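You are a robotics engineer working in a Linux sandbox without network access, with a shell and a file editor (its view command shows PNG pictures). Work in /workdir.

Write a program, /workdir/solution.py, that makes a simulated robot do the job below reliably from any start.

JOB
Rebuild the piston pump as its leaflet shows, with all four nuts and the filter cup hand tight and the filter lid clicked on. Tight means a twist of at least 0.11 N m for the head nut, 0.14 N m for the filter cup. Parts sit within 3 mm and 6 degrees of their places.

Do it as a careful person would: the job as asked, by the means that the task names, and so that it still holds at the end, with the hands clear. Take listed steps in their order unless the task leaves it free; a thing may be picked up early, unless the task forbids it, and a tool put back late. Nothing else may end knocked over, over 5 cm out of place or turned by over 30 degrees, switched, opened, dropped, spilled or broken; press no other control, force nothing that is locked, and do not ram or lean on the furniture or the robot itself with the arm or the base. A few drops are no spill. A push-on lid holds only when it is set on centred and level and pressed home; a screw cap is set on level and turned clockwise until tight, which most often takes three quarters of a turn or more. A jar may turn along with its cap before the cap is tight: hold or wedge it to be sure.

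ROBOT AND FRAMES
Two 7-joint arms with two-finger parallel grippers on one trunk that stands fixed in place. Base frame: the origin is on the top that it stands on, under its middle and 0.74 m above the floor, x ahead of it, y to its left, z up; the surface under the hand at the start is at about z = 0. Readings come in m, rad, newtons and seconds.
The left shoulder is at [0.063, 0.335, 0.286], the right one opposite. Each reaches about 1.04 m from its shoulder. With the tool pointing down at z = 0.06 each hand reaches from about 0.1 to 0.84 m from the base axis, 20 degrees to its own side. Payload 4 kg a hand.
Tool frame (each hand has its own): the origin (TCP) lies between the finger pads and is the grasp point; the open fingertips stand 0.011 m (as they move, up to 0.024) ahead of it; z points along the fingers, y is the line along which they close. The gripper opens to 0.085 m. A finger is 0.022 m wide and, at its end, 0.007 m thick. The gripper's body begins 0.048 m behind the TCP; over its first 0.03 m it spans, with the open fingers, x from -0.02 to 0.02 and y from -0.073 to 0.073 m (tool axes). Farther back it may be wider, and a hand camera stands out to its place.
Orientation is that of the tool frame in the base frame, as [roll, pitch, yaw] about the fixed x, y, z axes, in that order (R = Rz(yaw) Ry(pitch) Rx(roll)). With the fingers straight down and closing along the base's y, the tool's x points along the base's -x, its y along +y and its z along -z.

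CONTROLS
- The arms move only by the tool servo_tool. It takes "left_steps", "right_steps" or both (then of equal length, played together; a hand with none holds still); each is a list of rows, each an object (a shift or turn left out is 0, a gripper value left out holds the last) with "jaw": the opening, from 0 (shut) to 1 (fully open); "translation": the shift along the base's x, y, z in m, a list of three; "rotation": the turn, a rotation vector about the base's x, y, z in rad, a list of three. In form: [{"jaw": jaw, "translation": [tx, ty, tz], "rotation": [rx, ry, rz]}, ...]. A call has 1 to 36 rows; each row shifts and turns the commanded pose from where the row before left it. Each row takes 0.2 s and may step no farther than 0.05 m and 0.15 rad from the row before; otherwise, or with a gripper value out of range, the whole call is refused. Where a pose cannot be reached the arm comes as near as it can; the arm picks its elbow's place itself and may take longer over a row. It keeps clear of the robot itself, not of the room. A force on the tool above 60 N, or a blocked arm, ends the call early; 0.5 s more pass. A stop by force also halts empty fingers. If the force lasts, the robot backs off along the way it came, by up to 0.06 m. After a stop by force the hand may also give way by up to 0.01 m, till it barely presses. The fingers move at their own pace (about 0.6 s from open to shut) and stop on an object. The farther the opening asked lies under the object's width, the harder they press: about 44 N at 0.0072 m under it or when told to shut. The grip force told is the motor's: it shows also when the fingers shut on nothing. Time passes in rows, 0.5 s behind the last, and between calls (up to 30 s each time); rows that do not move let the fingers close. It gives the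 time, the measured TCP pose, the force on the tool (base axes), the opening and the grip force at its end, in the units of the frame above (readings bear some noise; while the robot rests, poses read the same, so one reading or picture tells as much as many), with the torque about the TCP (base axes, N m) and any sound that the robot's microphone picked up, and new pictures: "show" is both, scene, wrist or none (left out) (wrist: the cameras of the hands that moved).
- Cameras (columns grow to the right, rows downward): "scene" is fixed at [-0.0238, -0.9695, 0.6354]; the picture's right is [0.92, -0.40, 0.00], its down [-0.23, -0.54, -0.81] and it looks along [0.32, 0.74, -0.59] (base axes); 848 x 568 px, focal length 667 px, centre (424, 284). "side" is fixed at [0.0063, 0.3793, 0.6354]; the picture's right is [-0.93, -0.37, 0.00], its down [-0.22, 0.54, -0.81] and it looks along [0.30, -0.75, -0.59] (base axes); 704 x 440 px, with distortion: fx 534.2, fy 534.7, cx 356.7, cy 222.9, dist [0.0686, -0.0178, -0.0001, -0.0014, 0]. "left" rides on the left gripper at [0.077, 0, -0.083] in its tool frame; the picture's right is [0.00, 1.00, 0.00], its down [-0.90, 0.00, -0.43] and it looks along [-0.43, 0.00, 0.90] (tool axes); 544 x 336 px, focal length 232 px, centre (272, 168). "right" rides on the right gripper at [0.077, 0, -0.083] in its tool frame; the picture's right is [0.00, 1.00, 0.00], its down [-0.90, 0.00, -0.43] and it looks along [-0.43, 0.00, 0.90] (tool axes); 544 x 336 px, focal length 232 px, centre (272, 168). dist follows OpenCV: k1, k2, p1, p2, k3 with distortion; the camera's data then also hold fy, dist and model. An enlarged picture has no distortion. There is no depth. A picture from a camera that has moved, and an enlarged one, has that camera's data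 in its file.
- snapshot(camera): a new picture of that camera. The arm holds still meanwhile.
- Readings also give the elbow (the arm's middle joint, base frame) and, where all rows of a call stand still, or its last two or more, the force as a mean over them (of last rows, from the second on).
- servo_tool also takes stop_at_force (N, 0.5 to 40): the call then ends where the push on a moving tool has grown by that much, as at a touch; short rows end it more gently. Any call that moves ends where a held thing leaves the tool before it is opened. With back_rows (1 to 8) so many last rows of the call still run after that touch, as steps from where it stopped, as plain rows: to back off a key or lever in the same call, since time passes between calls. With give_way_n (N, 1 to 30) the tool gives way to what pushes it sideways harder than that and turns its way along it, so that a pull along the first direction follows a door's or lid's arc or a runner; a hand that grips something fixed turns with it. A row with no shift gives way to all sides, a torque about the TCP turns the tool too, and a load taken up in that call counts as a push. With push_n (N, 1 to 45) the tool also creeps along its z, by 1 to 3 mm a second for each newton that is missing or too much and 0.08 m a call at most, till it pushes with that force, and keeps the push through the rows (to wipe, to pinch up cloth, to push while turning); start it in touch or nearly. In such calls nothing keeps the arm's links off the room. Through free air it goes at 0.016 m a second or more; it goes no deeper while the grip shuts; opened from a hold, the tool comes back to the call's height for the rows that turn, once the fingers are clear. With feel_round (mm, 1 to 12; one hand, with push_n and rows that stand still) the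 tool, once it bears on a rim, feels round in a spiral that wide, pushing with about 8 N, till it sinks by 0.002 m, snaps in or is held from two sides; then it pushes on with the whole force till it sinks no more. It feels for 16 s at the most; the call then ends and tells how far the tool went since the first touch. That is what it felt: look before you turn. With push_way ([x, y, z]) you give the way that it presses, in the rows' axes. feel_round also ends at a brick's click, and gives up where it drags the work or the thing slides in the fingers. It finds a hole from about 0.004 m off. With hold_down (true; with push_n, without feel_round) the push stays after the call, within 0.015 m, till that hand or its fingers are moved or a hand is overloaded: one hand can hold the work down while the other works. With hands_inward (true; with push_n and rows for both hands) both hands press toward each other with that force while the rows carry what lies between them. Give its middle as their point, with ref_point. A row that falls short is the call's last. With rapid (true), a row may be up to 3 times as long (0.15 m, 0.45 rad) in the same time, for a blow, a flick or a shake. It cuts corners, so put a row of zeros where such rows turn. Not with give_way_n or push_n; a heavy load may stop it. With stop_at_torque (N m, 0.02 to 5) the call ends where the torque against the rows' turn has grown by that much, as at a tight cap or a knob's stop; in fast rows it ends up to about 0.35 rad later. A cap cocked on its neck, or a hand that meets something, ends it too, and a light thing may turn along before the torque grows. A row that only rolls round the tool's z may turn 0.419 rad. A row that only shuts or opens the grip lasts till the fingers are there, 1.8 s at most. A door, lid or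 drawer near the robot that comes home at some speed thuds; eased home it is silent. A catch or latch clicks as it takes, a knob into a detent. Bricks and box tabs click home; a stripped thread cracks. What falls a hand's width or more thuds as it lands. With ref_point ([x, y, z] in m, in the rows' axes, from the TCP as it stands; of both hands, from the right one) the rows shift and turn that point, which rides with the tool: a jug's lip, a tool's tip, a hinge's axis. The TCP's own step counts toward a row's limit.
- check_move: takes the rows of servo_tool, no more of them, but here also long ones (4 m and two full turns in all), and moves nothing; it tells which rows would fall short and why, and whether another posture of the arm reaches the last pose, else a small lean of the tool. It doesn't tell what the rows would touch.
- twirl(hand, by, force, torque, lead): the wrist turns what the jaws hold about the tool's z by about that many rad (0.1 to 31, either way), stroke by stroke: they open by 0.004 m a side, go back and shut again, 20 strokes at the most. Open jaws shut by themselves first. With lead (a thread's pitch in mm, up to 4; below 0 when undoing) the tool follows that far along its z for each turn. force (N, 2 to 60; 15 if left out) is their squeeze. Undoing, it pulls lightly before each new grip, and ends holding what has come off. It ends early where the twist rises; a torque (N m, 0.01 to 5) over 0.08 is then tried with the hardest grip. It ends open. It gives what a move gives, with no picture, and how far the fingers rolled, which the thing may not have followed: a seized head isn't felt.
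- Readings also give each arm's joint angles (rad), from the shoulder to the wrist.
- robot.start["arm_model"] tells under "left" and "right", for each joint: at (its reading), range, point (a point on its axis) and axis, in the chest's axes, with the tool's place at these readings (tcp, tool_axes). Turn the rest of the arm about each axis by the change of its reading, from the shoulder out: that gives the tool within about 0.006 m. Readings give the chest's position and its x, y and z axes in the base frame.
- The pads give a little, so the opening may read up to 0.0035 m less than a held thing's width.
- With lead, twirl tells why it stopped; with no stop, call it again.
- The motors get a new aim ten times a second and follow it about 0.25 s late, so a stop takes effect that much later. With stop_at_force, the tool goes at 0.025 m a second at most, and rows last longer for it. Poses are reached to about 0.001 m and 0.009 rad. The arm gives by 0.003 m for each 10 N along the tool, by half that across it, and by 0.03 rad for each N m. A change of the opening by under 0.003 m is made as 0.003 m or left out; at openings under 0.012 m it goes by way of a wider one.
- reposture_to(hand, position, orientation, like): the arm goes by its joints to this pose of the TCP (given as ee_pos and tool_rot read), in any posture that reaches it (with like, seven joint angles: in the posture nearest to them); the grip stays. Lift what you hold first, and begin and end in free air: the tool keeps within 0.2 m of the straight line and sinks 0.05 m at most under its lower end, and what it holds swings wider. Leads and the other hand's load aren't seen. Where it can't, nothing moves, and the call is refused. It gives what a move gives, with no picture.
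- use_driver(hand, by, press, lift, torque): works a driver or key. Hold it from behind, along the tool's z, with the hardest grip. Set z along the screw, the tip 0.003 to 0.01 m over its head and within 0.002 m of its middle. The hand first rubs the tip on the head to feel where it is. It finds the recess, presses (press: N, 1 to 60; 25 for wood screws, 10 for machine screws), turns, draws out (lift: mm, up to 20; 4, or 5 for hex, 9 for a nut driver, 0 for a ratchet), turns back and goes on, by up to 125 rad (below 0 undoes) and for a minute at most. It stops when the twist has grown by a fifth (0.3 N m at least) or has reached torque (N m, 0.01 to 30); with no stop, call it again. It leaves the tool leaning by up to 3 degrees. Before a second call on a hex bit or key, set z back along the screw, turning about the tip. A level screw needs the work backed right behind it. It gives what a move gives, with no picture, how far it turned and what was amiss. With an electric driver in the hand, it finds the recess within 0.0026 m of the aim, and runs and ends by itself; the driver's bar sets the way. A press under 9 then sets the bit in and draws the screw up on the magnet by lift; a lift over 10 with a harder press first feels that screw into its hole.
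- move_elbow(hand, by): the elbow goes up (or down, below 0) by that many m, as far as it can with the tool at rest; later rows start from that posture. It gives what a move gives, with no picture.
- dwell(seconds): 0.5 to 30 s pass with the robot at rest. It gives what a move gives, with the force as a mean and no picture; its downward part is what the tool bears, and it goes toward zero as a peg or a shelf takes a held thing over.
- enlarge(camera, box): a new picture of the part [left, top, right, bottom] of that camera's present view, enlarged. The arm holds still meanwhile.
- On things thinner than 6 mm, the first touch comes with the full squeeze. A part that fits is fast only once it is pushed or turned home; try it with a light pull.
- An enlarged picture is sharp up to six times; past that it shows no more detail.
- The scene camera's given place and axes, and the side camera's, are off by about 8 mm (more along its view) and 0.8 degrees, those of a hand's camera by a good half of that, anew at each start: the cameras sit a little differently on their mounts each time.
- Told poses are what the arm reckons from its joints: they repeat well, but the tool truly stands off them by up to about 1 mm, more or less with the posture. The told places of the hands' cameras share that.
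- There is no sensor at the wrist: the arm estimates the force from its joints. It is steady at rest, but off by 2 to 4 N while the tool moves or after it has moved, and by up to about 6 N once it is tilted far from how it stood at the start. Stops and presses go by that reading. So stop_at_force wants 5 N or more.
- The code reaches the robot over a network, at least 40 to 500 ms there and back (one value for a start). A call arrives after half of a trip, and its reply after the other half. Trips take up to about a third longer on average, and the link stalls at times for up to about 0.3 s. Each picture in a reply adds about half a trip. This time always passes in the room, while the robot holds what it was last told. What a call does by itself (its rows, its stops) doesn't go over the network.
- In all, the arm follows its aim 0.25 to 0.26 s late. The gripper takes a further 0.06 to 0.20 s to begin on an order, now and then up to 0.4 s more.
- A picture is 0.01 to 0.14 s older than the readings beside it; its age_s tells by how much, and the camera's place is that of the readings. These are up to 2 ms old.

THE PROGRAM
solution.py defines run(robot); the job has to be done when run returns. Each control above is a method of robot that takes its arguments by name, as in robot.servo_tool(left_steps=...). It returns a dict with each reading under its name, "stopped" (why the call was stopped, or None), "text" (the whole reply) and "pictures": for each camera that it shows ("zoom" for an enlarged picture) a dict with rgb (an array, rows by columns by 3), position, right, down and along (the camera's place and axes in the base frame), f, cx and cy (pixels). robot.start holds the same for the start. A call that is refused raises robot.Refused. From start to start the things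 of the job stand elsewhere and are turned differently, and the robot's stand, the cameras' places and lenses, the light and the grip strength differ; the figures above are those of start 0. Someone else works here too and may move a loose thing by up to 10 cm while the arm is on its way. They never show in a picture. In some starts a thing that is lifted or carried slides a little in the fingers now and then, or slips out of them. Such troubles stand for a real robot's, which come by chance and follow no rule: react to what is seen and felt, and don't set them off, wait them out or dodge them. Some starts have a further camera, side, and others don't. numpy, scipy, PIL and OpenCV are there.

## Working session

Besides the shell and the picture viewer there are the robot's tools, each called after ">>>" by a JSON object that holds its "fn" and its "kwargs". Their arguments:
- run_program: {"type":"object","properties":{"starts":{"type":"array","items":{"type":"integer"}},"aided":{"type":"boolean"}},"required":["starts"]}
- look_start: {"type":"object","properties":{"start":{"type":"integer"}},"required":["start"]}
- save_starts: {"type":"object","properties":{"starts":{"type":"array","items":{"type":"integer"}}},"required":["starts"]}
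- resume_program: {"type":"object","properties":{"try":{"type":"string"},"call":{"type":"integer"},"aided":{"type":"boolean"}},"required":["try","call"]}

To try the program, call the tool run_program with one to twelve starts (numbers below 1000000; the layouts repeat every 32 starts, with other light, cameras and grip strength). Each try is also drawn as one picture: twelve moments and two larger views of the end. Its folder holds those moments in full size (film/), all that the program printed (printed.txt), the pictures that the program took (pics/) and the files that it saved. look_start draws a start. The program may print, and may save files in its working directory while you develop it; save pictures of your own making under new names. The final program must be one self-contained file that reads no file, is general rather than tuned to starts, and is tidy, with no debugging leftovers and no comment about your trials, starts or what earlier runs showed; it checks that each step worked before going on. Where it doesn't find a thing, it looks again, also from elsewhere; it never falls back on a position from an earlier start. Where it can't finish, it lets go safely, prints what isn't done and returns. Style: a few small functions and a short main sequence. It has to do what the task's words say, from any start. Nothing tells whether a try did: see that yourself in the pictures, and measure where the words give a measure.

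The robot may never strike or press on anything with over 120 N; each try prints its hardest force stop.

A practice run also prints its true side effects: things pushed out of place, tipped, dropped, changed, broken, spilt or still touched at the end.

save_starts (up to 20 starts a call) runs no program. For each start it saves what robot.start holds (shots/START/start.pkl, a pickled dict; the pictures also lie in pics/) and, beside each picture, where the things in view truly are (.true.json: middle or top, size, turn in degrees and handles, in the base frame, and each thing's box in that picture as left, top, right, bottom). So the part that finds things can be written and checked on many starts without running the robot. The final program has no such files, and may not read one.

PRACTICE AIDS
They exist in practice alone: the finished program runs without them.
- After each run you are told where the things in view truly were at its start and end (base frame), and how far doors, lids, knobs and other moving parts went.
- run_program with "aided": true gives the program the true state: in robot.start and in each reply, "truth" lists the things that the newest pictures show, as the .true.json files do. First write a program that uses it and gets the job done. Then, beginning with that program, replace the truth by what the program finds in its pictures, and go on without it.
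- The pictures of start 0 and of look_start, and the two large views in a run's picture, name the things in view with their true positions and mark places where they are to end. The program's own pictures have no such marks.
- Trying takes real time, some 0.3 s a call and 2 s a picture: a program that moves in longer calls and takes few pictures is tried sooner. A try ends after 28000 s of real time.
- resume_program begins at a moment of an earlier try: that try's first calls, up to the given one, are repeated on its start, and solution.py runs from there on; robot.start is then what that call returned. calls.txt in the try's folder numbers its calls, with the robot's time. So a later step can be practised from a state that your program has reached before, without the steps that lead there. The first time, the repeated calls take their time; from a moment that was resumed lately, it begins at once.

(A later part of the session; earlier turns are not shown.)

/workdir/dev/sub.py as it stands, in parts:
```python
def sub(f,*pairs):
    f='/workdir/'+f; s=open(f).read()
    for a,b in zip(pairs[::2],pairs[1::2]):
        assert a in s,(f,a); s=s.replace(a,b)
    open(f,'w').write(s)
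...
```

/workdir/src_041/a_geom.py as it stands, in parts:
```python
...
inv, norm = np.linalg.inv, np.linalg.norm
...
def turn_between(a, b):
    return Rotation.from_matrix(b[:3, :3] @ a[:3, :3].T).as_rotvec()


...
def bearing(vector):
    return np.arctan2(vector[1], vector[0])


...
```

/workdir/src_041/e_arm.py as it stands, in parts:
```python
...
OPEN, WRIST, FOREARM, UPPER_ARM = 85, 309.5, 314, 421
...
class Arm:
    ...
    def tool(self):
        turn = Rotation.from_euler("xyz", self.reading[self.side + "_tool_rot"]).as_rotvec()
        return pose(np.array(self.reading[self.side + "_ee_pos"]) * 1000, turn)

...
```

```bash
cd /workdir; cat src/e_arm.py
```

```text
# ---------------------------------------------------------------- the arm

OPEN, WRIST, FOREARM, UPPER_ARM = 85, 309.5, 314, 421
NEAREST, FARTHEST = 250, 712     # the wrist's reach from the shoulder
CAMERA = pose((76.8, 0, -82.6), (0, -0.445, 0)) @ pose(turn=(0, 0, np.pi / 2))
PICTURE = np.array([544, 336])


class Trouble(Exception):
    """A step did not work."""


def hand_pose(at, yaw, lean=0.0):
    """Fingers down, the camera on the side that yaw points to, and the fingers leant towards that side."""
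    return pose(at, (0, 0, yaw)) @ pose(turn=(np.pi, 0, 0)) @ pose(turn=(0, lean, 0))


def yaw_of(tool):
    return np.arctan2(tool[0, 1], -tool[1, 1])


def lean_of(tool):
    return np.arctan2(tool[2, 0], -tool[2, 2])


def levelled(tool):
    """The pose with the line between its fingers made level."""
    return hand_pose(tool[:3, 3], yaw_of(tool), lean_of(tool))


def fingertip(width):
    """How far ahead of the TCP the fingertips stand at this opening."""
    return 24 - 13 * (max(width, 0) / OPEN) ** 2.6


def fingers(width):
    """The pads, the fingers' backs and their linkage."""
    tip = fingertip(width)
    pieces = (22.5, 0, 8, tip - 8, tip), (22.5, 0, 15, tip - 38, tip - 8), (40, 6, 31, -78, tip - 38)
    return Shape([(slab(breadth, outer - inner + 0.5, y=side * (width + inner + outer) / 2), low, high)
                  for side in (1, -1) for breadth, inner, outer, low, high in pieces])


def pads(width):
    """The nearly shut fingers' pads and the plates behind them, true to size. Their short ends count several times."""
    layers, ends = ((0, 1.65), (1.65, 6.75)), (-12.5, 22)
    return Shape([(slab(21.2, b - a, x=-0.4, y=side * (width + a + b) / 2), *ends) for side in (1, -1) for a, b in layers],
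                 [([(10.2, side * (width / 2 + y)) for y in (0, 6.75)], z, -1) for side in (1, -1) for z in ends] * 2)


@functools.cache
def hand_points(width):
    """Points all over the fingers, the gripper's body, the camera and the wrist, in the tool frame."""
    palm = slab(40, width + 20), -78, fingertip(width) - 48
    body = Shape([palm, (slab(46, 50, x=80), -112, -66), (slab(60, 30, x=50), -150, -112)]
                 + [(disc(96, sides=10), z - 50, z) for z in range(-110, -300, -50)])
    grids = [itertools.product(*(np.linspace(low, high, 2 + int((high - low) / (4 if high - low < 35 else 12)))
                                 for low, high in zip(box.min(0), box.max(0)))) for box in fingers(width).corners]
    return np.r_[list(itertools.chain(*grids)), body.edges[:, :3]]


class Arm:
    def __init__(self, robot, side):
        self.robot, self.side, self.reading = robot, side, robot.start
        joints = np.array(robot.start["arm_model"][side]["point"]) + robot.start["chest position"]
        self.shoulder = np.r_[joints[0, :2], joints[1, 2]] * 1000
        self.lens = {key: robot.start["pictures"][side][key] for key in ("f", "cx", "cy")}
        self.mount, self.heard = np.eye(4), ""

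    def call(self, control, **arguments):
        self.reading = getattr(self.robot, control)(**arguments)
        self.heard += self.reading["text"].partition("heard:")[2].partition("\n")[0]
        return self.reading

    @property
    def tool(self):
        turn = Rotation.from_euler("xyz", self.reading[self.side + "_tool_rot"]).as_rotvec()
        return pose(np.array(self.reading[self.side + "_ee_pos"]) * 1000, turn)

    @property
    def joints(self):
        return self.reading[self.side + "_joint angles"]

    @property
    def width(self):
        return self.reading[self.side + "_gripper_width"] * 1000

    @property
    def fell_short(self):
        return "out of reach" in self.reading["text"]

    def holds(self, width, within=3.5):
        return abs(self.width - width) < within and self.reading[self.side + "_grasp_force"] > 6

    def rows(self, path):
        return [{"translation": ((b - a)[:3, 3] / 1000).tolist(), "rotation": turn_between(a, b).tolist()}
                for a, b in zip([self.tool] + path, path)]

    def play(self, rows, opening=None, **options):
        """Runs the rows. Tells whether they ran to their end."""
        if opening is not None:
            rows[0]["jaw"] = float(np.clip(opening / OPEN, 0, 1))
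        return not any(self.call("servo_tool", **{self.side + "_steps": rows[k:k + 36]}, **options)["stopped"]
                       or self.fell_short for k in range(0, len(rows), 36))

    def shift(self, by, turn=(0, 0, 0), step=30, swing=0.12, **options):
        count = int(max(norm(by) / step, norm(turn) / swing)) + 1
        shifts = np.diff(np.linspace(0, by, count + 1).round(1), axis=0) / 1000       # rows resolve 0.1 mm
        return self.play([{"translation": shift.tolist(), "rotation": (np.array(turn) / count).tolist()}
                          for shift in shifts], **options)

    def glide(self, goal, start=None, **options):
        start = self.tool if start is None else start
        return self.shift((goal - start)[:3, 3], turn_between(start, goal), **options)

    def grip(self, opening):
        self.play([{}, {}], opening)

    def polar(self, tool):
        """The wrist's distance and bearing from the shoulder, the TCP's height, the hand's roll and its lean."""
        out = apply(levelled(tool), (0, 0, -WRIST)) - self.shoulder
        return np.array([norm(out[:2]), bearing(out), tool[2, 3], wrap(yaw_of(tool) - bearing(out)), lean_of(tool)])

    def station(self):
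        """The present pose in polar form, with the roll counted as the last joint stands."""
        here, joint = self.polar(self.tool), self.joints[6] + self.joints[4] * (self.joints[5] < 0)
        here[3] = joint + wrap(here[3] - joint)
        return here

    def from_polar(self, radius, way, height, roll, lean):
        tool = hand_pose((0, 0, height), way + roll, lean)
        tool[:2, 3] = (self.shoulder + radius * heading(way) + WRIST * tool[:3, 2])[:2]
        return tool

    def raised(self, station, height):
        """The station at this height or above, drawn in as far as the arm's reach needs."""
        height = max(height, station[2])
        rise = height + WRIST * np.cos(station[4]) - self.shoulder[2]
        return np.r_[min(station[0], np.sqrt(FARTHEST ** 2 - rise ** 2)), station[1], height, station[3:]]

    def arc(self, stations):
        """Poses a row apart through these polar stations. Such a path swings round the arm's own base."""
        path = []
        for a, b in zip(stations, stations[1:]):
            radius, way, height, _, lean = np.abs(b - a)
            length = np.hypot(np.hypot(radius, way * max(a[0], b[0])), height) + WRIST * (lean + way * max(
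                abs(np.sin(a[4])), abs(np.sin(b[4]))))
            count = int(np.ceil(max(length / 46, (abs((b - a)[[1, 3]].sum()) + lean) / 0.14) - 0.02))
            path += [self.from_polar(*(a + (b - a) * (k + 1) / count)) for k in range(count)]
        return path

    def swing(self, *stations, **options):
        """Moves through the stations and tells whether it arrived. Where the arm falls short, it backs out a little."""
        if abs(self.tool[2, 1]) > 0.02:
            self.glide(levelled(self.tool))
        path = [self.tool] + self.arc([self.station(), *map(np.array, stations)])
        arrived = self.play(self.rows(path[1:]) or [{}], **options)
        if self.fell_short:
            reached = np.argmin([norm(tool - self.tool) for tool in path])
            self.glide(path[max(reached - 4, 0)])
        return arrived

    def relax(self):
        """Where the joints have strayed towards their ends, rises and takes the plain posture, with the elbow on top."""
        flipped = abs(self.joints[4]) > 2
        strayed = flipped or abs(self.joints[2]) > 1.1
        if strayed:
            self.swing(self.raised(self.station(), 360 if flipped else 230))
            _, way, _, roll, _ = self.polar(self.tool)
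            with contextlib.suppress(self.robot.Refused):
                self.call("reposture_to", hand=self.side, position=self.reading[self.side + "_ee_pos"],
                          orientation=self.reading[self.side + "_tool_rot"], like=[way, 0.1, 0, 1.5, 0, 1.6, roll])
        return strayed

    def strain(self, tool):
        """How awkward the pose is for the arm; infinite where it is out of reach."""
        out = apply(levelled(tool), (0, 0, -WRIST)) - self.shoulder
        span, (radius, way, _, roll, lean) = norm(out), self.polar(tool)
        margin = min(span - NEAREST, FARTHEST - span, 100 * (2.85 - abs(roll)), 300 * (2.1 - abs(way)))
        if margin < 0:
            return np.inf
        pitch = np.arctan2(radius, out[2]) + np.arccos((span ** 2 + FOREARM ** 2 - UPPER_ARM ** 2) / (2 * span * FOREARM))
        forearm = (np.sin(pitch) * heading(way) + np.cos(pitch) * UP) @ tool[:3, :3]
        last_joint = bearing(forearm)
        return max(20 - margin, 0) / 4 + abs(roll) / 4 + 30 * abs(lean) + 20 * max(abs(last_joint) - 2.6, 0)

    def reaches(self, *stations):
        path = self.arc([self.station(), *stations])
        rows = self.rows(path[::-1 - len(path) // 30][::-1]) or [{}]
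        return "would fall short" not in self.robot.check_move(**{self.side + "_steps": rows})["text"]

    def picture(self, box):
        """Enlarges this box of the hand camera's view, at most six times."""
        half = np.clip((np.array(box[2:]) - box[:2]) / 2, PICTURE / 12, PICTURE / 2)
        middle = np.clip((np.array(box[2:]) + box[:2]) / 2, half, PICTURE - half)
        reply = self.robot.enlarge(camera=self.side, box=np.r_[middle - half, middle + half].round().astype(int).tolist())
        view = View(reply["pictures"]["zoom"], self.mount)
        view.tool = view.told @ inv(CAMERA)
        view.screens.append(Thing(Kind("fingers", fingers(self.width), GREY), view.tool))
        return view

    def close_up(self, points, margin):
        points = apply(inv(self.tool @ CAMERA @ self.mount), points)
        scale = self.lens["f"] / np.maximum(points[:, 2:], 20)
        pixels = points[:, :2] * scale + (self.lens["cx"], self.lens["cy"])
        return self.picture(np.r_[(pixels - margin * scale).min(0), (pixels + margin * scale).max(0)])
```

```bash
cd /workdir; sed -n 1,330p src/f_job.py
```

```text
# ---------------------------------------------------------------- the bench

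# Polar stations (wrist distance, bearing, lean) from which the hand camera sees the whole bench.
SURVEY = [(290, -1.55, 0), (300, -0.9, 0), (370, -0.72, 0.33), (370, -0.2, 0.3), (300, -0.25, 0), (300, 0.4, 0),
          (363, 0.33, 0.33), (345, 0.8, 0.47), (389, 1.28, 0.3), (300, 1.05, 0), (270, 1.72, 0)]
WIDE = (136, 32, 408, 200)
HOVER = 60


class Bench:
    """What the robot knows of the pump and the things round it, and how the hand moves among them."""

    def __init__(self, arm):
        self.arm, self.pump, self.things, self.surveys = arm, Thing(CRANKCASE, None), [], 0
        self.load = self.taken = None        # the thing in the fingers, and how it sat there at first (tool frame)
        self.fixed, self.wall, self.calibrated, self.fell_at = [POLE], None, False, None
        self.wanted, self.tried = list(PARTS), []        # tried: the things that the hand has set out to pick up
        self.failed = []                     # the tool poses in which the hand has failed in the present step

    def survey(self, sought=None):
        """Looks the whole bench over, each time from other places than the last."""
        for _ in range(4):
            turn, height = ((0, 400), (-0.22, 370), (0.2, 385))[self.surveys % 3]
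            self.surveys += 1
            views = self.sweep(turn, height)
            if not self.find_pump(views):
                continue
            views += self.look_round(self.pump.middle if self.fell_at is None else self.fell_at)
            if self.calibrated or self.calibrate(views):
                return self.take_stock(views, sought)
        raise Trouble("the crankcase was not found")

    def take_stock(self, views, sought):
        leaflet, self.fell_at = find_leaflet(views, self.pump.where), None
        for view in views:
            view.screens += leaflet + [self.pump, POLE]
        parts = [part for part in find(views, self.wanted) if self.pump.distance([part.middle]) > 0]
        self.things = leaflet + parts + find(views, [NUT_BLOCK]) + find(views, [PISTON_BLOCK])
        if sum(part.kind is sought and part.score > 0.6 for part in parts) < self.wanted.count(sought):
            known = [thing for thing in self.obstacles() if thing.score > 0.55 and thing.kind in PARTS and
                     thing.kind is not sought]
            self.things += find_tumbled(views, sought, self.pump, known + leaflet + [POLE])

    def sweep(self, turn, height):
        arm, views = self.arm, []
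        arm.swing(arm.raised(arm.station(), height))
        arm.grip(OPEN)
        arm.relax()
        for radius, way, lean in SURVEY[::1 if arm.station()[1] < 0 else -1]:
            arm.swing((radius, min(way + turn, 1.72), height, 0, lean))
            views.append(arm.picture(WIDE))
        return views

    def find_pump(self, views):
        found = [thing for view in views for thing in find([view], [self.pump.kind]) if thing.score > 0.35]
        if found:
            best = max(found, key=lambda thing: thing.score)
            turn = 0 if self.pump.where is None else round(wrap(self.pump.yaw - best.yaw) / np.pi) * np.pi
            self.pump.where = moved(best.where, turn=turn * UP)
            self.wall = self.wall or Thing(WALL, pose(best.where[:3, 3]))
        return bool(found)

    def look_round(self, spot):
        """Views of this spot from three sides, or from as near to it as the hand can get."""
        views = []
        for side, height in ((2.0, 250), (0, 205), (-2.0, 250)):
            yaw = bearing(spot - self.arm.shoulder) + side
            options = [(np.hypot(x, y), OPEN, hand_pose((spot[0] + x, spot[1] + y, height), yaw))
                       for x in range(-150, 151, 50) for y in range(-150, 151, 50)]
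            with contextlib.suppress(Trouble):
                self.travel(choose(self, options, least=15))
            views.append(self.arm.picture((136, 52, 408, 220)))
        return views

    def calibrate(self, views):
        """Finds how the camera sits on the hand, from views of the crankcase all round and one of the fingers.

        The black pulley then tells which way round the crankcase stands.
        """
        arm, pump = self.arm, self.pump
        arm.grip(15)
        shape, front = pads(arm.width), (10, 0, 12)
        own = arm.close_up(apply(arm.tool, np.vstack(shape.corners)), 12)
        own.screens = []
        hand, score = fit_near(own, shape, own.tool)
        mount, where = fit_mount([view for view in views if view.shows(pump.where[None, :3, 3])[0]], pump.kind.shape,
                                 pump.where, apply(inv(CAMERA), front), apply(inv(own.camera) @ hand, front))
        self.calibrated = score > 0.5 and all(refine([view], pump.kind.shape, where)[1] > 0.35 for view in views[-3:])
        if self.calibrated:
            for view in views:
                view.camera = view.told @ mount
            wheel = PULLEY.shape.middle + [(x, 0, z) for x in (-16, 0, 16) for z in (5, 20)]
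            ways_round = where, moved(where, turn=np.pi * UP)
            arm.mount, pump.where = mount, min(ways_round, key=lambda way: brightness(views[-3:], apply(way, wheel)))
        return self.calibrated

    def best(self, kind):
        """The likeliest thing of this kind. Those far from the pump may belong to another kit, small ones above all."""
        def rank(thing):
            beyond = max(norm(thing.middle[:2] - self.pump.middle[:2]) - 335, 0)
            return thing.score - beyond / 600 - (kind in (NUT, VALVE)) * min(beyond / 60, 0.25)

        def tries(thing):
            return sum(other.kind is kind and other.covers(thing) for other in self.tried)

        found = [thing for thing in self.things if thing.kind is kind and rank(thing) > 0.28 + 0.05 * bool(tries(thing))
                 and min(norm((thing.middle - self.arm.shoulder)[:2]), self.wall.distance([thing.middle])) > 95]
        return max(found, key=lambda thing: rank(thing) - 0.1 * tries(thing), default=None)

    def obstacles(self):
        return self.things + self.fixed + [self.pump, Thing(PULLEY, self.pump.where), self.wall]

    def gaps(self, points, but=None):
        """How far the points keep from the bench's top and from each thing near them."""
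        low, high = points.min(0), points.max(0)
        things = [thing for thing in self.obstacles() if thing.score > (0.45 if thing.kind in PARTS else 0.35)
                  and norm(np.clip(thing.middle, low, high) - thing.middle) < thing.kind.shape.radius + 25
                  and not (but and thing.kind in PARTS and thing.covers(but))]
        return np.array([low[2]] + [thing.distance(points) for thing in things])

    def route(self, goal, opening):
        """Polar stations that lead over everything in the way to above the pose. The hand rolls without lean."""
        arm = self.arm
        points = hand_points(round(max(arm.width, opening or 0)))
        if self.load:
            points = np.r_[points, self.load.corners]
        ends = [arm.station(), arm.polar(goal)]
        if abs(ends[1][3] - ends[0][3]) > 1.5:
            ends[1:1] = [end * (1, 1, 1, 1, 0) for end in ends]
        for height in range(int(self.pump.kind.shape.top + points[:, 2].max()) + 18, 400, 30):
            stations = [arm.raised(end, height) for end in ends]
            if all(self.gaps(apply(tool, points)).min() > 15 for tool in arm.arc(stations)):
                break
        return stations

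    def travel(self, goal, opening=None):
        """Moves to above the pose, and comes down to it feeling for what isn't known."""
        arm = self.arm
        arm.relax()
        stations = self.route(goal, opening)
        arrived = arm.swing(*stations, opening=opening)
        if arrived and arm.relax():
            arrived = arm.swing(stations[-1])
        if arrived and stations[-1][2] > goal[2, 3] + 5:
            arrived = arm.swing(arm.polar(goal), stop_at_force=14)
        self.check_load()
        if not arrived or norm((goal - arm.tool)[:3, 3]) > 12:
            self.failed.append(goal)
            raise Trouble("the hand's way was blocked")

    def check_load(self):
        if self.load and not self.arm.holds(self.load.width(np.eye(4)), 9):
            name, self.load, self.fell_at = self.load.kind.name, None, self.arm.tool[:3, 3]
            raise Trouble(f"the {name} left the fingers")

    def release(self):
        self.load = None
        self.arm.grip(self.arm.width + 9)

    def measure_load(self):
        """Looks how the load sits in the fingers, in which it may have slid and turned. Gives the tool's pose."""
        self.check_load()
        load, shape = self.load, self.load.kind.shape
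        view = self.arm.close_up(apply(self.arm.tool, load.corners), 8)
        view.screens.append(self.pump)
        last, held = view.tool @ load.where, view.tool @ self.taken
        where, load.score = refine([view], shape, search(view, shape, [last], 5), FREE, held=held)
        if load.score < 0.55:
            slid = [search(view, shape, [moved(held, -drop * UP, turn * view.tool[:3, 1])
                                         for turn in np.arange(-3, 4) * 0.1], 1) for drop in np.arange(-6, 18, 1.5)]
            other, score = max((refine([view], shape, guess, FREE, held=held) for guess in slid), key=lambda fit: fit[1])
            if score > load.score + 0.03:
                where, load.score = other, score
        if load.score > 0.33:
            load.where = inv(view.tool) @ where
        return view.tool

    def measure_pump(self, *screens):
        """Fits the pump's pose from close by and gives the view. Where it has been moved, finds it again."""
        arm, pump = self.arm, self.pump
        top = pump.kind.shape.top
        view = arm.close_up(apply(pump.where, [(*corner, z) for corner in DECK for z in (top - 84, top + 10)]), 10)
        view.screens += screens
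        where, score = refine([view], pump.kind.shape, search(view, pump.kind.shape, [pump.where], 6), FLAT)
        view.screens = view.screens[:1]
        if score > 0.4:
            pump.where = where
            return view
        arm.swing(arm.raised(arm.station(), 340))
        if not self.find_pump([arm.picture((70, 0, 474, 250))]):
            self.survey()


# ---------------------------------------------------------------- picking up

def with_tips_at(tips, thing):
    return tips @ pose(-fingertip(thing.width(tips)) * UP)


def kept_above(tips, thing, down, margin):
    """The fingertips' pose, drawn back so that they keep off what the thing stands on, or will, with that side down."""
    reach = np.abs(down @ tips[:3, :2]) @ (11.25, thing.width(tips) / 2 + 13)
    return moved(tips, -max(tips[:3, 3] @ down + reach + margin - (thing.corners @ down).max(), 0) * down)


def spins(kind):
    """The turns about its axis at which a thing can be gripped, each with a cost."""
    return [(spin, 12 * (kind is NUT) * abs(np.sin(3 * spin)))
            for spin in np.arange(0, 6.2, LYING if kind.period == np.pi else np.pi / 12)]


def upright_grasps(thing):
    """Tool poses with the fingers on both sides of the thing. A leaning finger holds with its lower corner."""
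    leans = (0.12, -0.12, 0.22, -0.22, 0.3, -0.3, 0.38, -0.38, 0.46, 0.54, 0.62, 0.7, -0.56, -0.7, 0.85, 1)
    holds = [(0, 0), (0, 6), (0, -6)] + [(lean, np.clip(20 * lean, -6, 6)) for lean in leans]
    for (spin, cost), (lean, across) in itertools.product(spins(thing.kind), holds):
        tips = thing.where @ hand_pose((thing.kind.tips + 5 * abs(np.sin(lean))) * UP, spin, lean)
        cost += abs(across) / 2 + 40 * (not -0.4 < lean < 0.8) + 100 * abs(tips[2, 1])
        yield with_tips_at(kept_above(tips @ pose((across, 0, 0)), thing, -UP, 0.6), thing), cost


def righting_grasps(thing):
    """Tool poses for a fallen thing. Fingers that lean over it can turn it by up to a quarter; others only move it."""
    kind, middle = thing.kind, thing.middle
    straights = [thing.where @ hand_pose(kind.shape.middle, spin) for spin, _ in spins(kind)]
    slope = min(abs(straight[2, 1]) for straight in straights)
    holds = [(lean, rise, 5 * np.sin(lean)) for lean in (1.1, 1, 0.7, 0.35, 0, -0.2, -0.36) for rise in (-6, -2, 15)]
    holds += [(lean, -4, across) for lean in (0.35, 0.15, 0, -0.15, -0.36) for across in (9, -9)]
    for straight, (lean, rise, across) in itertools.product(straights, holds):
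        if abs(straight[2, 1]) > slope + 0.15 or thing.corners[:, 2].max() < middle[2] + rise + 5:
            continue
        tilt = wrap(lean_of(straight) - 0.3) + 0.3
        turn = tilt if tilt < 1.85 else tilt - LYING
        turn *= abs(lean - turn) < 0.72
        tips = moved(straight @ pose(turn=(0, lean - tilt, 0)), rise * UP + across * heading(yaw_of(straight)))
        down = tips[:3, :3] @ (-np.sin(lean - turn), 0, np.cos(lean - turn))
        tips = kept_above(tips, thing, down, kind.tips + 6 if kind is PISTON and turn else 1)
        cost = 6 + rise + 15 * (abs(across) > 5) + 40 * abs(straight[2, 1]) + (25 * abs(lean - turn) if turn else 100)
        yield with_tips_at(kept_above(tips, thing, -UP, 1.2), thing), cost


def grasps(thing):
    """The tool poses in which the thing can be gripped, each with a cost."""
    return righting_grasps(thing) if thing.tilt > 0.45 else upright_grasps(thing)


def choose(bench, options, but=None, least=1.2):
    """Of these options (cost, opening, tool poses), the first pose of the easiest one that keeps clear of other things."""
    arm, roll = bench.arm, bench.arm.station()[3]

    def crowding(opening, tool):
        floor, *gaps = bench.gaps(apply(tool, hand_points(round(opening))), but)
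        if floor < 0.5 or min(gaps, default=least) < least:
            return np.inf
        return min((np.maximum(14 - np.array(gaps), 0) ** 2).sum() / 12, 30) + 30 * max(1 - min(gaps, default=1), 0)

    def doubt(tool):
        return sum(15 * (tool[:3, 1] @ other[:3, 1]) ** 4 + 15 * (norm(turn_between(tool, other)) < 0.3)
                   for other in bench.failed if norm((tool - other)[:2, 3]) < 40)

    def cheapest(entries, count):
        return sorted((entry for entry in entries if entry[0] < np.inf), key=lambda entry: entry[0])[:count]

    options = cheapest(((cost + sum(map(arm.strain, tools)) + doubt(tools[0]) + abs(arm.polar(tools[0])[3] - roll),
                         opening, tools) for cost, opening, *tools in options), 320)
    for _, opening, tools in cheapest(((cost + sum(crowding(opening, tool) for tool in tools), opening, tools)
                                       for cost, opening, tools in options), 30):
        if all(arm.reaches(*bench.route(tool, opening), arm.polar(tool)) for tool in tools):
            return tools[0]
    raise Trouble("the hand finds no way to the place")


def recognise(bench, thing):
    """Makes sure of a thing from close by. Gives the tool's pose."""
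    view, kind = bench.arm.close_up(thing.corners, 13), thing.kind
    view.screens.append(bench.pump)
    if thing.foot < 20:
        seen = identify([view], kind, thing.middle, thing.yaw, 10, kind.tilts)
        where, score = refine([view], kind.shape, seen.where)
        seen.score = score * (norm((where - seen.where)[:3, 3]) < 6)
    else:
        seen = Thing(kind, *refine([view], kind.shape, search(view, kind.shape, [thing.where], 3)))
    if kind in BULKY and (seen.score < 0.62 or thing.tilt > 0.1):
        seen = max(seen, tumbled([view], thing, 12), key=lambda one: one.score + 0.05 * (one is seen))
    if seen.score < 0.42:
        bench.things.remove(thing)
        raise Trouble(f"the {kind.name} is not where it was seen")
    thing.where = seen.where
    return view.tool


def as_gripped(thing, tool):
    """The thing's pose in the tool frame, once the fingers have centred it and turned it square to them."""
    held = inv(tool) @ thing.where
    spin = bearing(held[1]) - np.pi / 2
    held = held @ pose(turn=(wrap(4 * spin) / 4 if thing.kind.period == np.pi else spin) * UP)
    return moved(held, (0, -apply(held, thing.kind.shape.middle)[1], 0))


def pick(bench, thing):
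    """Hovers over the thing and takes it. Where a finger meets something, it tries another way round."""
    arm, kind, above = bench.arm, thing.kind, None

    def option(tool, cost=0):
        width = thing.width(tool)
        return cost + 15 * (width > 70) if width < OPEN - 3 else np.inf, min(width + 12, OPEN), tool

    bench.tried.append(thing)
    for _ in range(8):
        tool = choose(bench, itertools.starmap(option, grasps(thing)), thing, least=-9)
        width, opening = thing.width(tool), option(tool)[1]
        if above is None or norm(turn_between(above, tool)) > 0.6:
            bench.travel(moved(tool, HOVER * UP), opening)
            above = recognise(bench, thing)
            continue
        free = arm.glide(moved(tool, 25 * UP), above, stop_at_force=12) and arm.shift(-25 * UP, step=5, stop_at_force=8)
        if free or arm.tool[2, 3] < tool[2, 3] + 1.5:
            arm.grip(width - 12)
            if arm.holds(width):
                bench.taken = as_gripped(thing, arm.close_up(thing.corners, 8).tool)
                bench.load = Thing(kind, bench.taken)
                bench.things.remove(thing)
                if kind is PLATE and 8 < thing.foot < 20:
                    bench.fixed.append(Thing(PLATE_REST, PLATE_REST.resting(thing.middle * (1, 1, 0), thing.yaw)))
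                arm.shift(40 * UP, step=15)
                return bench.check_load()
            arm.grip(opening)
        arm.shift(HOVER * UP)
        bench.failed.append(tool)
        above = None
```

```bash
cd /workdir; sed -n 330,700p src/f_job.py
```

```text
        above = None
    raise Trouble(f"the {kind.name} could not be gripped")


def free_spots(bench, room):
    """The places round the pump that have most room, each with a cost for what it lacks of this much."""
    things = [thing for thing in bench.obstacles() if thing.score > 0.35]
    grid = bench.pump.where[:3, 3] + list(itertools.product(range(-200, 161, 40), range(-260, 261, 40), [0]))
    found = [(max(room - min(thing.distance([at + 5 * UP]) for thing in things), 0), at)
             for at in grid if 260 < norm((at - bench.arm.shoulder)[:2]) < 600]
    return sorted(found, key=lambda spot: spot[0])[:24]


def ways_to_lay(bench):
    """Options for putting the load on a free spot: upright if the grip allows, else so that it can be righted next."""
    load, opening = bench.load, bench.arm.width + 9
    upright = np.arctan2(load.where[0, 2], -load.where[2, 2])
    for tilt in np.array([0, 1, -1, 2]) * LYING:
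        if not -0.75 < wrap(upright + tilt) < 1.2 or (load.kind is PISTON and not tilt):
            continue
        tool = hand_pose((0, 0, 0), 0, wrap(upright + tilt))
        laid = Thing(load.kind, tool @ load.where)
        regrip = inv(tool) @ min(grasps(laid), key=lambda grasp: grasp[1] + laid.width(grasp[0]))[0]
        for (cost, at), yaw in itertools.product(free_spots(bench, load.kind.shape.radius + 40), np.arange(12) * np.pi / 6):
            tool = hand_pose((0, 0, 0), yaw, wrap(upright + tilt))
            laid = Thing(load.kind, tool @ load.where)
            tool = moved(tool, at - (*laid.middle[:2], laid.foot))
            if tilt:
                yield cost / 2, opening, tool, tool @ regrip
            else:
                yield cost / 2, opening, tool


def set_down(bench):
    """Puts the load on the bench, so that it can be gripped anew."""
    arm, load = bench.arm, bench.load
    bench.measure_load()
    bench.travel(moved(choose(bench, ways_to_lay(bench)), 25 * UP))
    laid = Thing(load.kind, bench.measure_load() @ load.where)
    arm.shift(-(laid.foot + 3) * UP, step=2, stop_at_force=9)
    bench.check_load()
    bench.things.append(Thing(load.kind, arm.tool @ load.where))
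    bench.release()
    arm.shift(HOVER * UP, step=10)


# ---------------------------------------------------------------- putting together

FIRST_ROLL, STROKE = 2.6, 5 * np.pi / 3       # after such a stroke back, the fingers meet a nut's flats again


@dataclass
class Step:
    kind: Kind
    seat: tuple             # where the part's foot ends, in the pump's frame
    entry: float            # the foot's height where it first meets the pump
    release: float          # and where the fingers let go
    fasten: object = None
    put_in: bool = False
    turn: float = 0         # how the part is turned on its seat


def placing_pose(bench, step, height, turn=None):
    """The tool pose that puts the load's foot over its seat at this height."""
    seat = pose((*step.seat[:2], height), (step.turn if turn is None else turn) * UP)
    return bench.pump.where @ seat @ inv(bench.load.where)


def ways_to_place(bench, step):
    """Options for putting the load in. A part that has just been righted is stood up and looked at first."""
    for quarter in range(0, 4, 2 if step.release < 120 else 1):
        tool = placing_pose(bench, step, step.release, quarter * np.pi / 2)
        if (-0.7 if step.kind is PISTON else -0.42) < lean_of(tool) < 0.8:
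            yield 20 * (quarter % 2), bench.arm.width + 9, tool


def fetch(bench, step):
    """Gets the step's part into the fingers, in a grip with which it can be put in."""
    for _ in range(7):
        if not bench.load:
            if not bench.best(step.kind):
                raise Trouble(f"no {step.kind.name} was found")
            pick(bench, bench.best(step.kind))
        try:
            tool = choose(bench, ways_to_place(bench, step))
            step.turn = round(bearing((inv(bench.pump.where) @ tool @ bench.load.where)[:, 0]) / LYING) * LYING
            return
        except Trouble:
            set_down(bench)
    raise Trouble(f"the {step.kind.name} cannot be held so that it goes in")


def bring(bench, step):
    """Carries the load to the pump and lines it up just over its place."""
    arm, clear = bench.arm, max(bench.pump.kind.shape.top + 16, step.entry + 10)
    for _ in range(4):
        above = placing_pose(bench, step, clear)
        bench.travel(moved(above, -50 * heading(yaw_of(above))))
        tool = bench.measure_load()
        if bench.load.score < 0.33:
            raise Trouble(f"the {step.kind.name} was not recognised in the fingers")
        if bench.measure_pump(Thing(step.kind, tool @ bench.load.where)):
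            break
    else:
        raise Trouble("the pump was not recognised")
    above = placing_pose(bench, step, clear)
    arm.glide(above, tool)
    arm.glide(placing_pose(bench, step, step.entry + 4), above, stop_at_force=10)


def line_up(bench, step, height):
    """Corrects the hand's pose until the load is seen straight over its seat."""
    for _ in range(4):
        tool = bench.measure_load()
        goal = placing_pose(bench, step, height)
        shift, turn = (goal - tool)[:3, 3], turn_between(tool, goal)
        if norm(shift[:2]) < 0.45 and norm(turn) * step.kind.shape.radius < 0.6:
            return
        bench.arm.shift(0.8 * shift, 0.8 * turn)


def lower(bench, step):
    """Lowers the load into its place. Where it catches, it feels round for the way or lines up anew."""
    arm, overrun = bench.arm, 0 if step.kind in (PISTON, FILTER) else 3

    def to_go():
        bench.check_load()
        return (inv(bench.pump.where) @ arm.tool @ bench.load.where)[:3, 3] - (*step.seat[:2], step.release)

    def undisturbed():
        before = bench.load.corners
        bench.measure_load()
        return bench.load.score > 0.33 and np.abs(bench.load.corners - before).max() < 2

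    line_up(bench, step, step.entry + 4)
    for attempt in range(5):
        free = arm.shift(-min(to_go()[2] + overrun, 8) * UP, step=1, stop_at_force=7)
        if free and to_go()[2] > 5:
            free = undisturbed() and arm.shift((3 - to_go()[2]) * UP, step=5, stop_at_force=12)
        if free and to_go()[2] + overrun > 1:
            arm.shift(-(to_go()[2] + overrun) * UP, step=1, stop_at_force=7)
        bench.measure_load()
        gap, guided = to_go()[2], step.entry - step.release - 6        # from there on it slides home by itself
        if gap < max(2 + (attempt > 1), min(guided, 8 + 12 * attempt)) and norm(to_go()[:2]) < 3:
            return
        if max(guided, 2) < gap < guided + 7.5 and attempt % 2:
            arm.play([{}, {}], push_n=9, feel_round=3, push_way=[0, 0, -1])
        else:
            arm.shift(5 * UP)
            line_up(bench, step, to_go()[2] + step.release)
    raise Trouble(f"the {step.kind.name} does not go into its place")


def seen_on_pump(bench, step, height):
    """Draws the hand back and looks for the part over its seat. Gives it, and whether its foot is down at this height."""
    arm, kind, shape, seen = bench.arm, step.kind, CROWN if step.kind is PISTON else step.kind.shape, []
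    for turn in (0, 0.9, -0.9):
        seat = bench.pump.where @ pose(step.seat)
        goal = hand_pose(apply(seat, (0, 0, max(step.entry - step.seat[2], 10) + 75)), yaw_of(arm.tool) + turn)
        arm.shift(max(goal[2, 3] - arm.tool[2, 3], 0) * UP)
        if turn or abs(lean_of(arm.tool)) > 0.15 or norm((goal - arm.tool)[:2, 3]) > 30:
            bench.travel(choose(bench, [(0, arm.width, moved(goal, turn=k * UP)) for k in (0, 2, -2)]))
        view = bench.measure_pump(Thing(kind, seat))
        if not view:
            continue
        view.screens += [] if kind is PISTON else [bench.pump]
        guesses = [bench.pump.where @ pose((*step.seat[:2], foot), spin * UP)
                   for foot in np.arange(step.seat[2], step.entry + 3, 1.5)
                   for spin in np.arange(6 if kind is NUT else 1) * np.pi / 18]
        where, score = refine([view], shape, search(view, shape, guesses, 1), reaches=(3, 2, 2))
        if score > 0.45 and norm(apply(inv(bench.pump.where), where[:3, 3])[:2] - step.seat[:2]) < 2.5:
            seen.append(where)
            if np.mean(seen, 0)[2, 3] < height + 3:
                return Thing(kind, where), True
    if not seen:
        step.put_in = False
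        raise Trouble(f"the {kind.name} is not seen on the pump")
    return Thing(kind, seen[-1]), False


def stroke(arm, kind, pitch, free):
    """Turns the gripped part clockwise as far as the wrist goes: the free turn in one go, then bit by bit.

    Tells whether it is tight. The cup then stops the turn again and again; a nut's corners pry the fingers apart.
    """
    narrowest, stops = arm.width, 0
    options = {} if kind is NUT else {"stop_at_torque": 0.35}
    for _ in range(20):
        room = arm.station()[3] - (FIRST_ROLL - STROKE)
        if room < 0.15:
            return False
        turn = min(room, max(free, np.pi / 6))
        stops = 0 if arm.shift(-turn * pitch * (free > 0) * UP, -turn * UP, swing=0.21, **options) else stops + 1
        if arm.fell_short:
            break
        free -= room - (arm.station()[3] - (FIRST_ROLL - STROKE))
        narrowest = min(narrowest, arm.width)
        if stops == 3 or (kind is NUT and arm.width > narrowest + 0.95):
            return True
    arm.grip(arm.width + 12)
    raise Trouble(f"the wrist could not turn the {kind.name}")


def screw_down(bench, step, part):
    """Screws the part down, stroke by stroke, until it is tight."""
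    arm, kind, size = bench.arm, step.kind, part.width(part.where)
    pitch, tips = (1 / (2 * np.pi), 9) if kind is NUT else (1.5 / (2 * np.pi), 15)      # pitch per rad
    foot = np.clip(part.foot + 1.5, step.seat[2], step.release)
    free = (foot - step.seat[2]) / pitch - 1.2
    radius, way = arm.polar(hand_pose(part.middle, 0))[:2]
    roll = FIRST_ROLL - (way + FIRST_ROLL - part.yaw) % (kind.period or 0.01)
    station = np.array([radius, way, foot + tips + fingertip(size), roll, 0])
    arm.relax()
    arm.swing(arm.raised(station, arm.tool[2, 3]), opening=size + 12)
    arm.swing(station, stop_at_force=12)
    for _ in range(int(free / STROKE) + 5):
        arm.grip(size - 12)
        if not arm.holds(size):
            arm.grip(size + 12)
            raise Trouble(f"the {kind.name} could not be gripped for turning")
        tight = stroke(arm, kind, pitch, free)
        arm.grip(size + 12)
        if tight:
            return
        arm.shift(0 * UP, STROKE * UP, swing=0.21)
        free, roll = free - (roll - FIRST_ROLL + STROKE), FIRST_ROLL
    raise Trouble(f"the {kind.name} does not get tight")


def press_home(bench, step, part):
    """Presses on the lid's middle with the shut fingertips until it has clicked."""
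    arm = bench.arm
    top = apply(part.where, (0, 0, 18))
    bench.travel(hand_pose(top + (fingertip(0) + 12) * UP, yaw_of(arm.tool)), 0)
    for force in (32, 40):
        arm.shift(-30 * UP, step=1.6, stop_at_force=force)
        arm.shift(15 * UP, step=5)
        if "snap" in arm.heard:
            return
    raise Trouble("the lid did not click")


STEPS = ([Step(CYLINDER, (0, 0, 50), 134, 50), Step(PISTON, (0, 0, 24), 55, 47), Step(PLATE, (0, 0, 94), 134, 94)]
         + [Step(VALVE, (*pocket, 98), 102, 98) for pocket in POCKETS] + [Step(HEAD, (0, 0, 102), 134, 102)]
         + [Step(NUT, (*stud, 122), 134, 128, screw_down) for stud in STUDS]
         + [Step(CUP, (0, 0, 128), 137, 133, screw_down), Step(FILTER, (0, 0, 139), 158, 141.5),
            Step(LID, (0, 0, 153), 158, 154, press_home)])


def install(bench, step):
    """Puts the step's part in, unless it is there already, fastens it and checks that it sits in its place."""
    if bench.load or not step.put_in:
        step.put_in = False
        fetch(bench, step)
        bring(bench, step)
        step.put_in, bench.arm.heard = True, ""        # even if it slips now, it may drop into its place
        lower(bench, step)
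        bench.release()
    part, down = seen_on_pump(bench, step, step.release if step.fasten else step.seat[2])
    if not down:
        step.put_in = False
        bench.things.append(part)
        pick(bench, part)
        raise Trouble(f"the {step.kind.name} caught on its way down")
    if step.fasten:
        step.fasten(bench, step, part)
        part, down = seen_on_pump(bench, step, step.seat[2])
        if not down:
            raise Trouble(f"the {step.kind.name} is not down on its seat")
    bench.pump.add(Thing(step.kind, bench.pump.where @ pose(step.seat, (part.yaw - bench.pump.yaw) * (step.kind is NUT) * UP)))
    bench.wanted.remove(step.kind)


def persevere(bench, step):
    """Does the step. After trouble it looks the bench over and tries again, in the end with a new grip."""
    bench.failed = []
    for attempt in range(7):
        try:
            if attempt > 1 and bench.load:
                step.put_in = False
                set_down(bench)
            if attempt and not bench.load and not step.put_in:
                bench.survey(step.kind)
            return install(bench, step)
        except (Trouble, bench.arm.robot.Refused) as trouble:
            print(f"Trouble: {trouble}.")
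    raise Trouble(f"the {step.kind.name} could not be fitted")


def park(arm):
    """Swings the idle arm out of the way."""
    here = arm.raised(arm.station(), 390) - (40, 0, 0, 0, 0)
    arm.swing(here, (400, 0.9, 400, here[3], 0))


def run(robot):
    bench, steps = Bench(Arm(robot, "right")), list(STEPS)
    try:
        park(Arm(robot, "left"))
        bench.survey()
        while steps:
            persevere(bench, steps[0])
            steps.pop(0)
    except (Trouble, robot.Refused) as trouble:
        print(f"Stopped: {trouble}. Not done: {', '.join(step.kind.name for step in steps)}.")
        if bench.load:
            with contextlib.suppress(Trouble, robot.Refused):
                set_down(bench)
    bench.arm.swing(bench.arm.raised(bench.arm.station(), 320))
```

```bash
cd /workdir; cat dev/sub.py; cat > /tmp/e1.py <<'EOF'
import sys; sys.path.insert(0,'dev')
from sub import *
sub('src/e_arm.py',
"""            radius, way, height, _, lean = np.abs(b - a)
            length = np.hypot(np.hypot(radius, way * max(a[0], b[0])), height) + WRIST * (lean + way * max(
                abs(np.sin(a[4])), abs(np.sin(b[4]))))
            count = int(np.ceil(max(length / 46, (abs((b - a)[[1, 3]].sum()) + lean) / 0.14) - 0.02))
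""",
"""            radius, way, height, _, lean = np.abs(b - a)
            turn, lever = abs((b - a)[[1, 3]].sum()), WRIST * np.abs(np.sin((a[4], b[4]))).max()
            length = norm((radius, way * max(a[0], b[0]), height)) + WRIST * lean + lever * turn
            count = int(np.ceil(max(length / 46, (turn + lean) / 0.14) - 0.02))
""",
"""        last_joint = bearing(forearm)
        return max(20 - margin, 0) / 4 + abs(roll) / 4 + 30 * abs(lean) + 20 * max(abs(last_joint) - 2.6, 0)
""",
"""        if np.arccos(forearm[2]) > 1.8 + tool[2, 3] / 1000:        # a wrist bent farther could not rise from there
            return np.inf
        return max(20 - margin, 0) / 4 + abs(roll) / 4 + 30 * abs(lean) + 20 * max(abs(bearing(forearm)) - 2.6, 0)
""")
sub('src/f_job.py',
"""    def option(tool, cost=0):
        width = thing.width(tool)
        return cost + 15 * (width > 70) if width < OPEN - 3 else np.inf, min(width + 12, OPEN), tool
""",
"""    def far(tool):
        return above is None or norm(turn_between(above, tool)) > 0.6

    def option(tool, cost=0):
        width = thing.width(tool)
        cost += 15 * (width > 70) + 10 * far(tool) if width < OPEN - 3 else np.inf
        return cost, min(width + 12, OPEN), tool
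""",
"""        if above is None or norm(turn_between(above, tool)) > 0.6:
            bench.travel""",
"""        if far(tool):
            bench.travel""")
EOF
python /tmp/e1.py; cat dev/h.py; ls runs/ | tail -8
```

```text
def sub(f,*pairs):
    f='/workdir/'+f; s=open(f).read()
    for a,b in zip(pairs[::2],pairs[1::2]):
        assert a in s,(f,a); s=s.replace(a,b)
    open(f,'w').write(s)
def cut(f,a,b,new):
    f='/workdir/'+f; s=open(f).read(); i=s.index(a); j=s.index(b,i+1) if b else len(s); open(f,'w').write(s[:i]+new+s[j:])
from lib import *
KK = {k.name: k for k in PARTS + [NUT_BLOCK, PISTON_BLOCK, LEAFLET]}
def state(run,i):
    S=pickle.load(open('/workdir/runs/%s/state%d.pkl'%(run,i),'rb'))
    arm=Arm.__new__(Arm); arm.side='right'; arm.mount,arm.shoulder,arm.lens=S['mount'],S['shoulder'],S['lens']
    arm.reading={'right_tool_rot':[np.pi,0,0],'right_ee_pos':[.35,-.2,.3],'right_gripper_width':.03,'right_joint angles':[0,0,0,1.5,0,1.5,0]}
    arm.reaches=lambda *a:True
    b=Bench(arm); b.pump=Thing(replace(CRANKCASE,shape=Shape(*S['pump'][:2])),S['pump'][2]); b.wall=Thing(WALL,pose(b.pump.where[:3,3])); b.things=[Thing(KK[n],w,s) for n,w,s in S['things'] if n in KK]
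    return b
043_start163
043_start165
043_start167
043_start168
043_start169
043_start171
043_start172
043_start173
```

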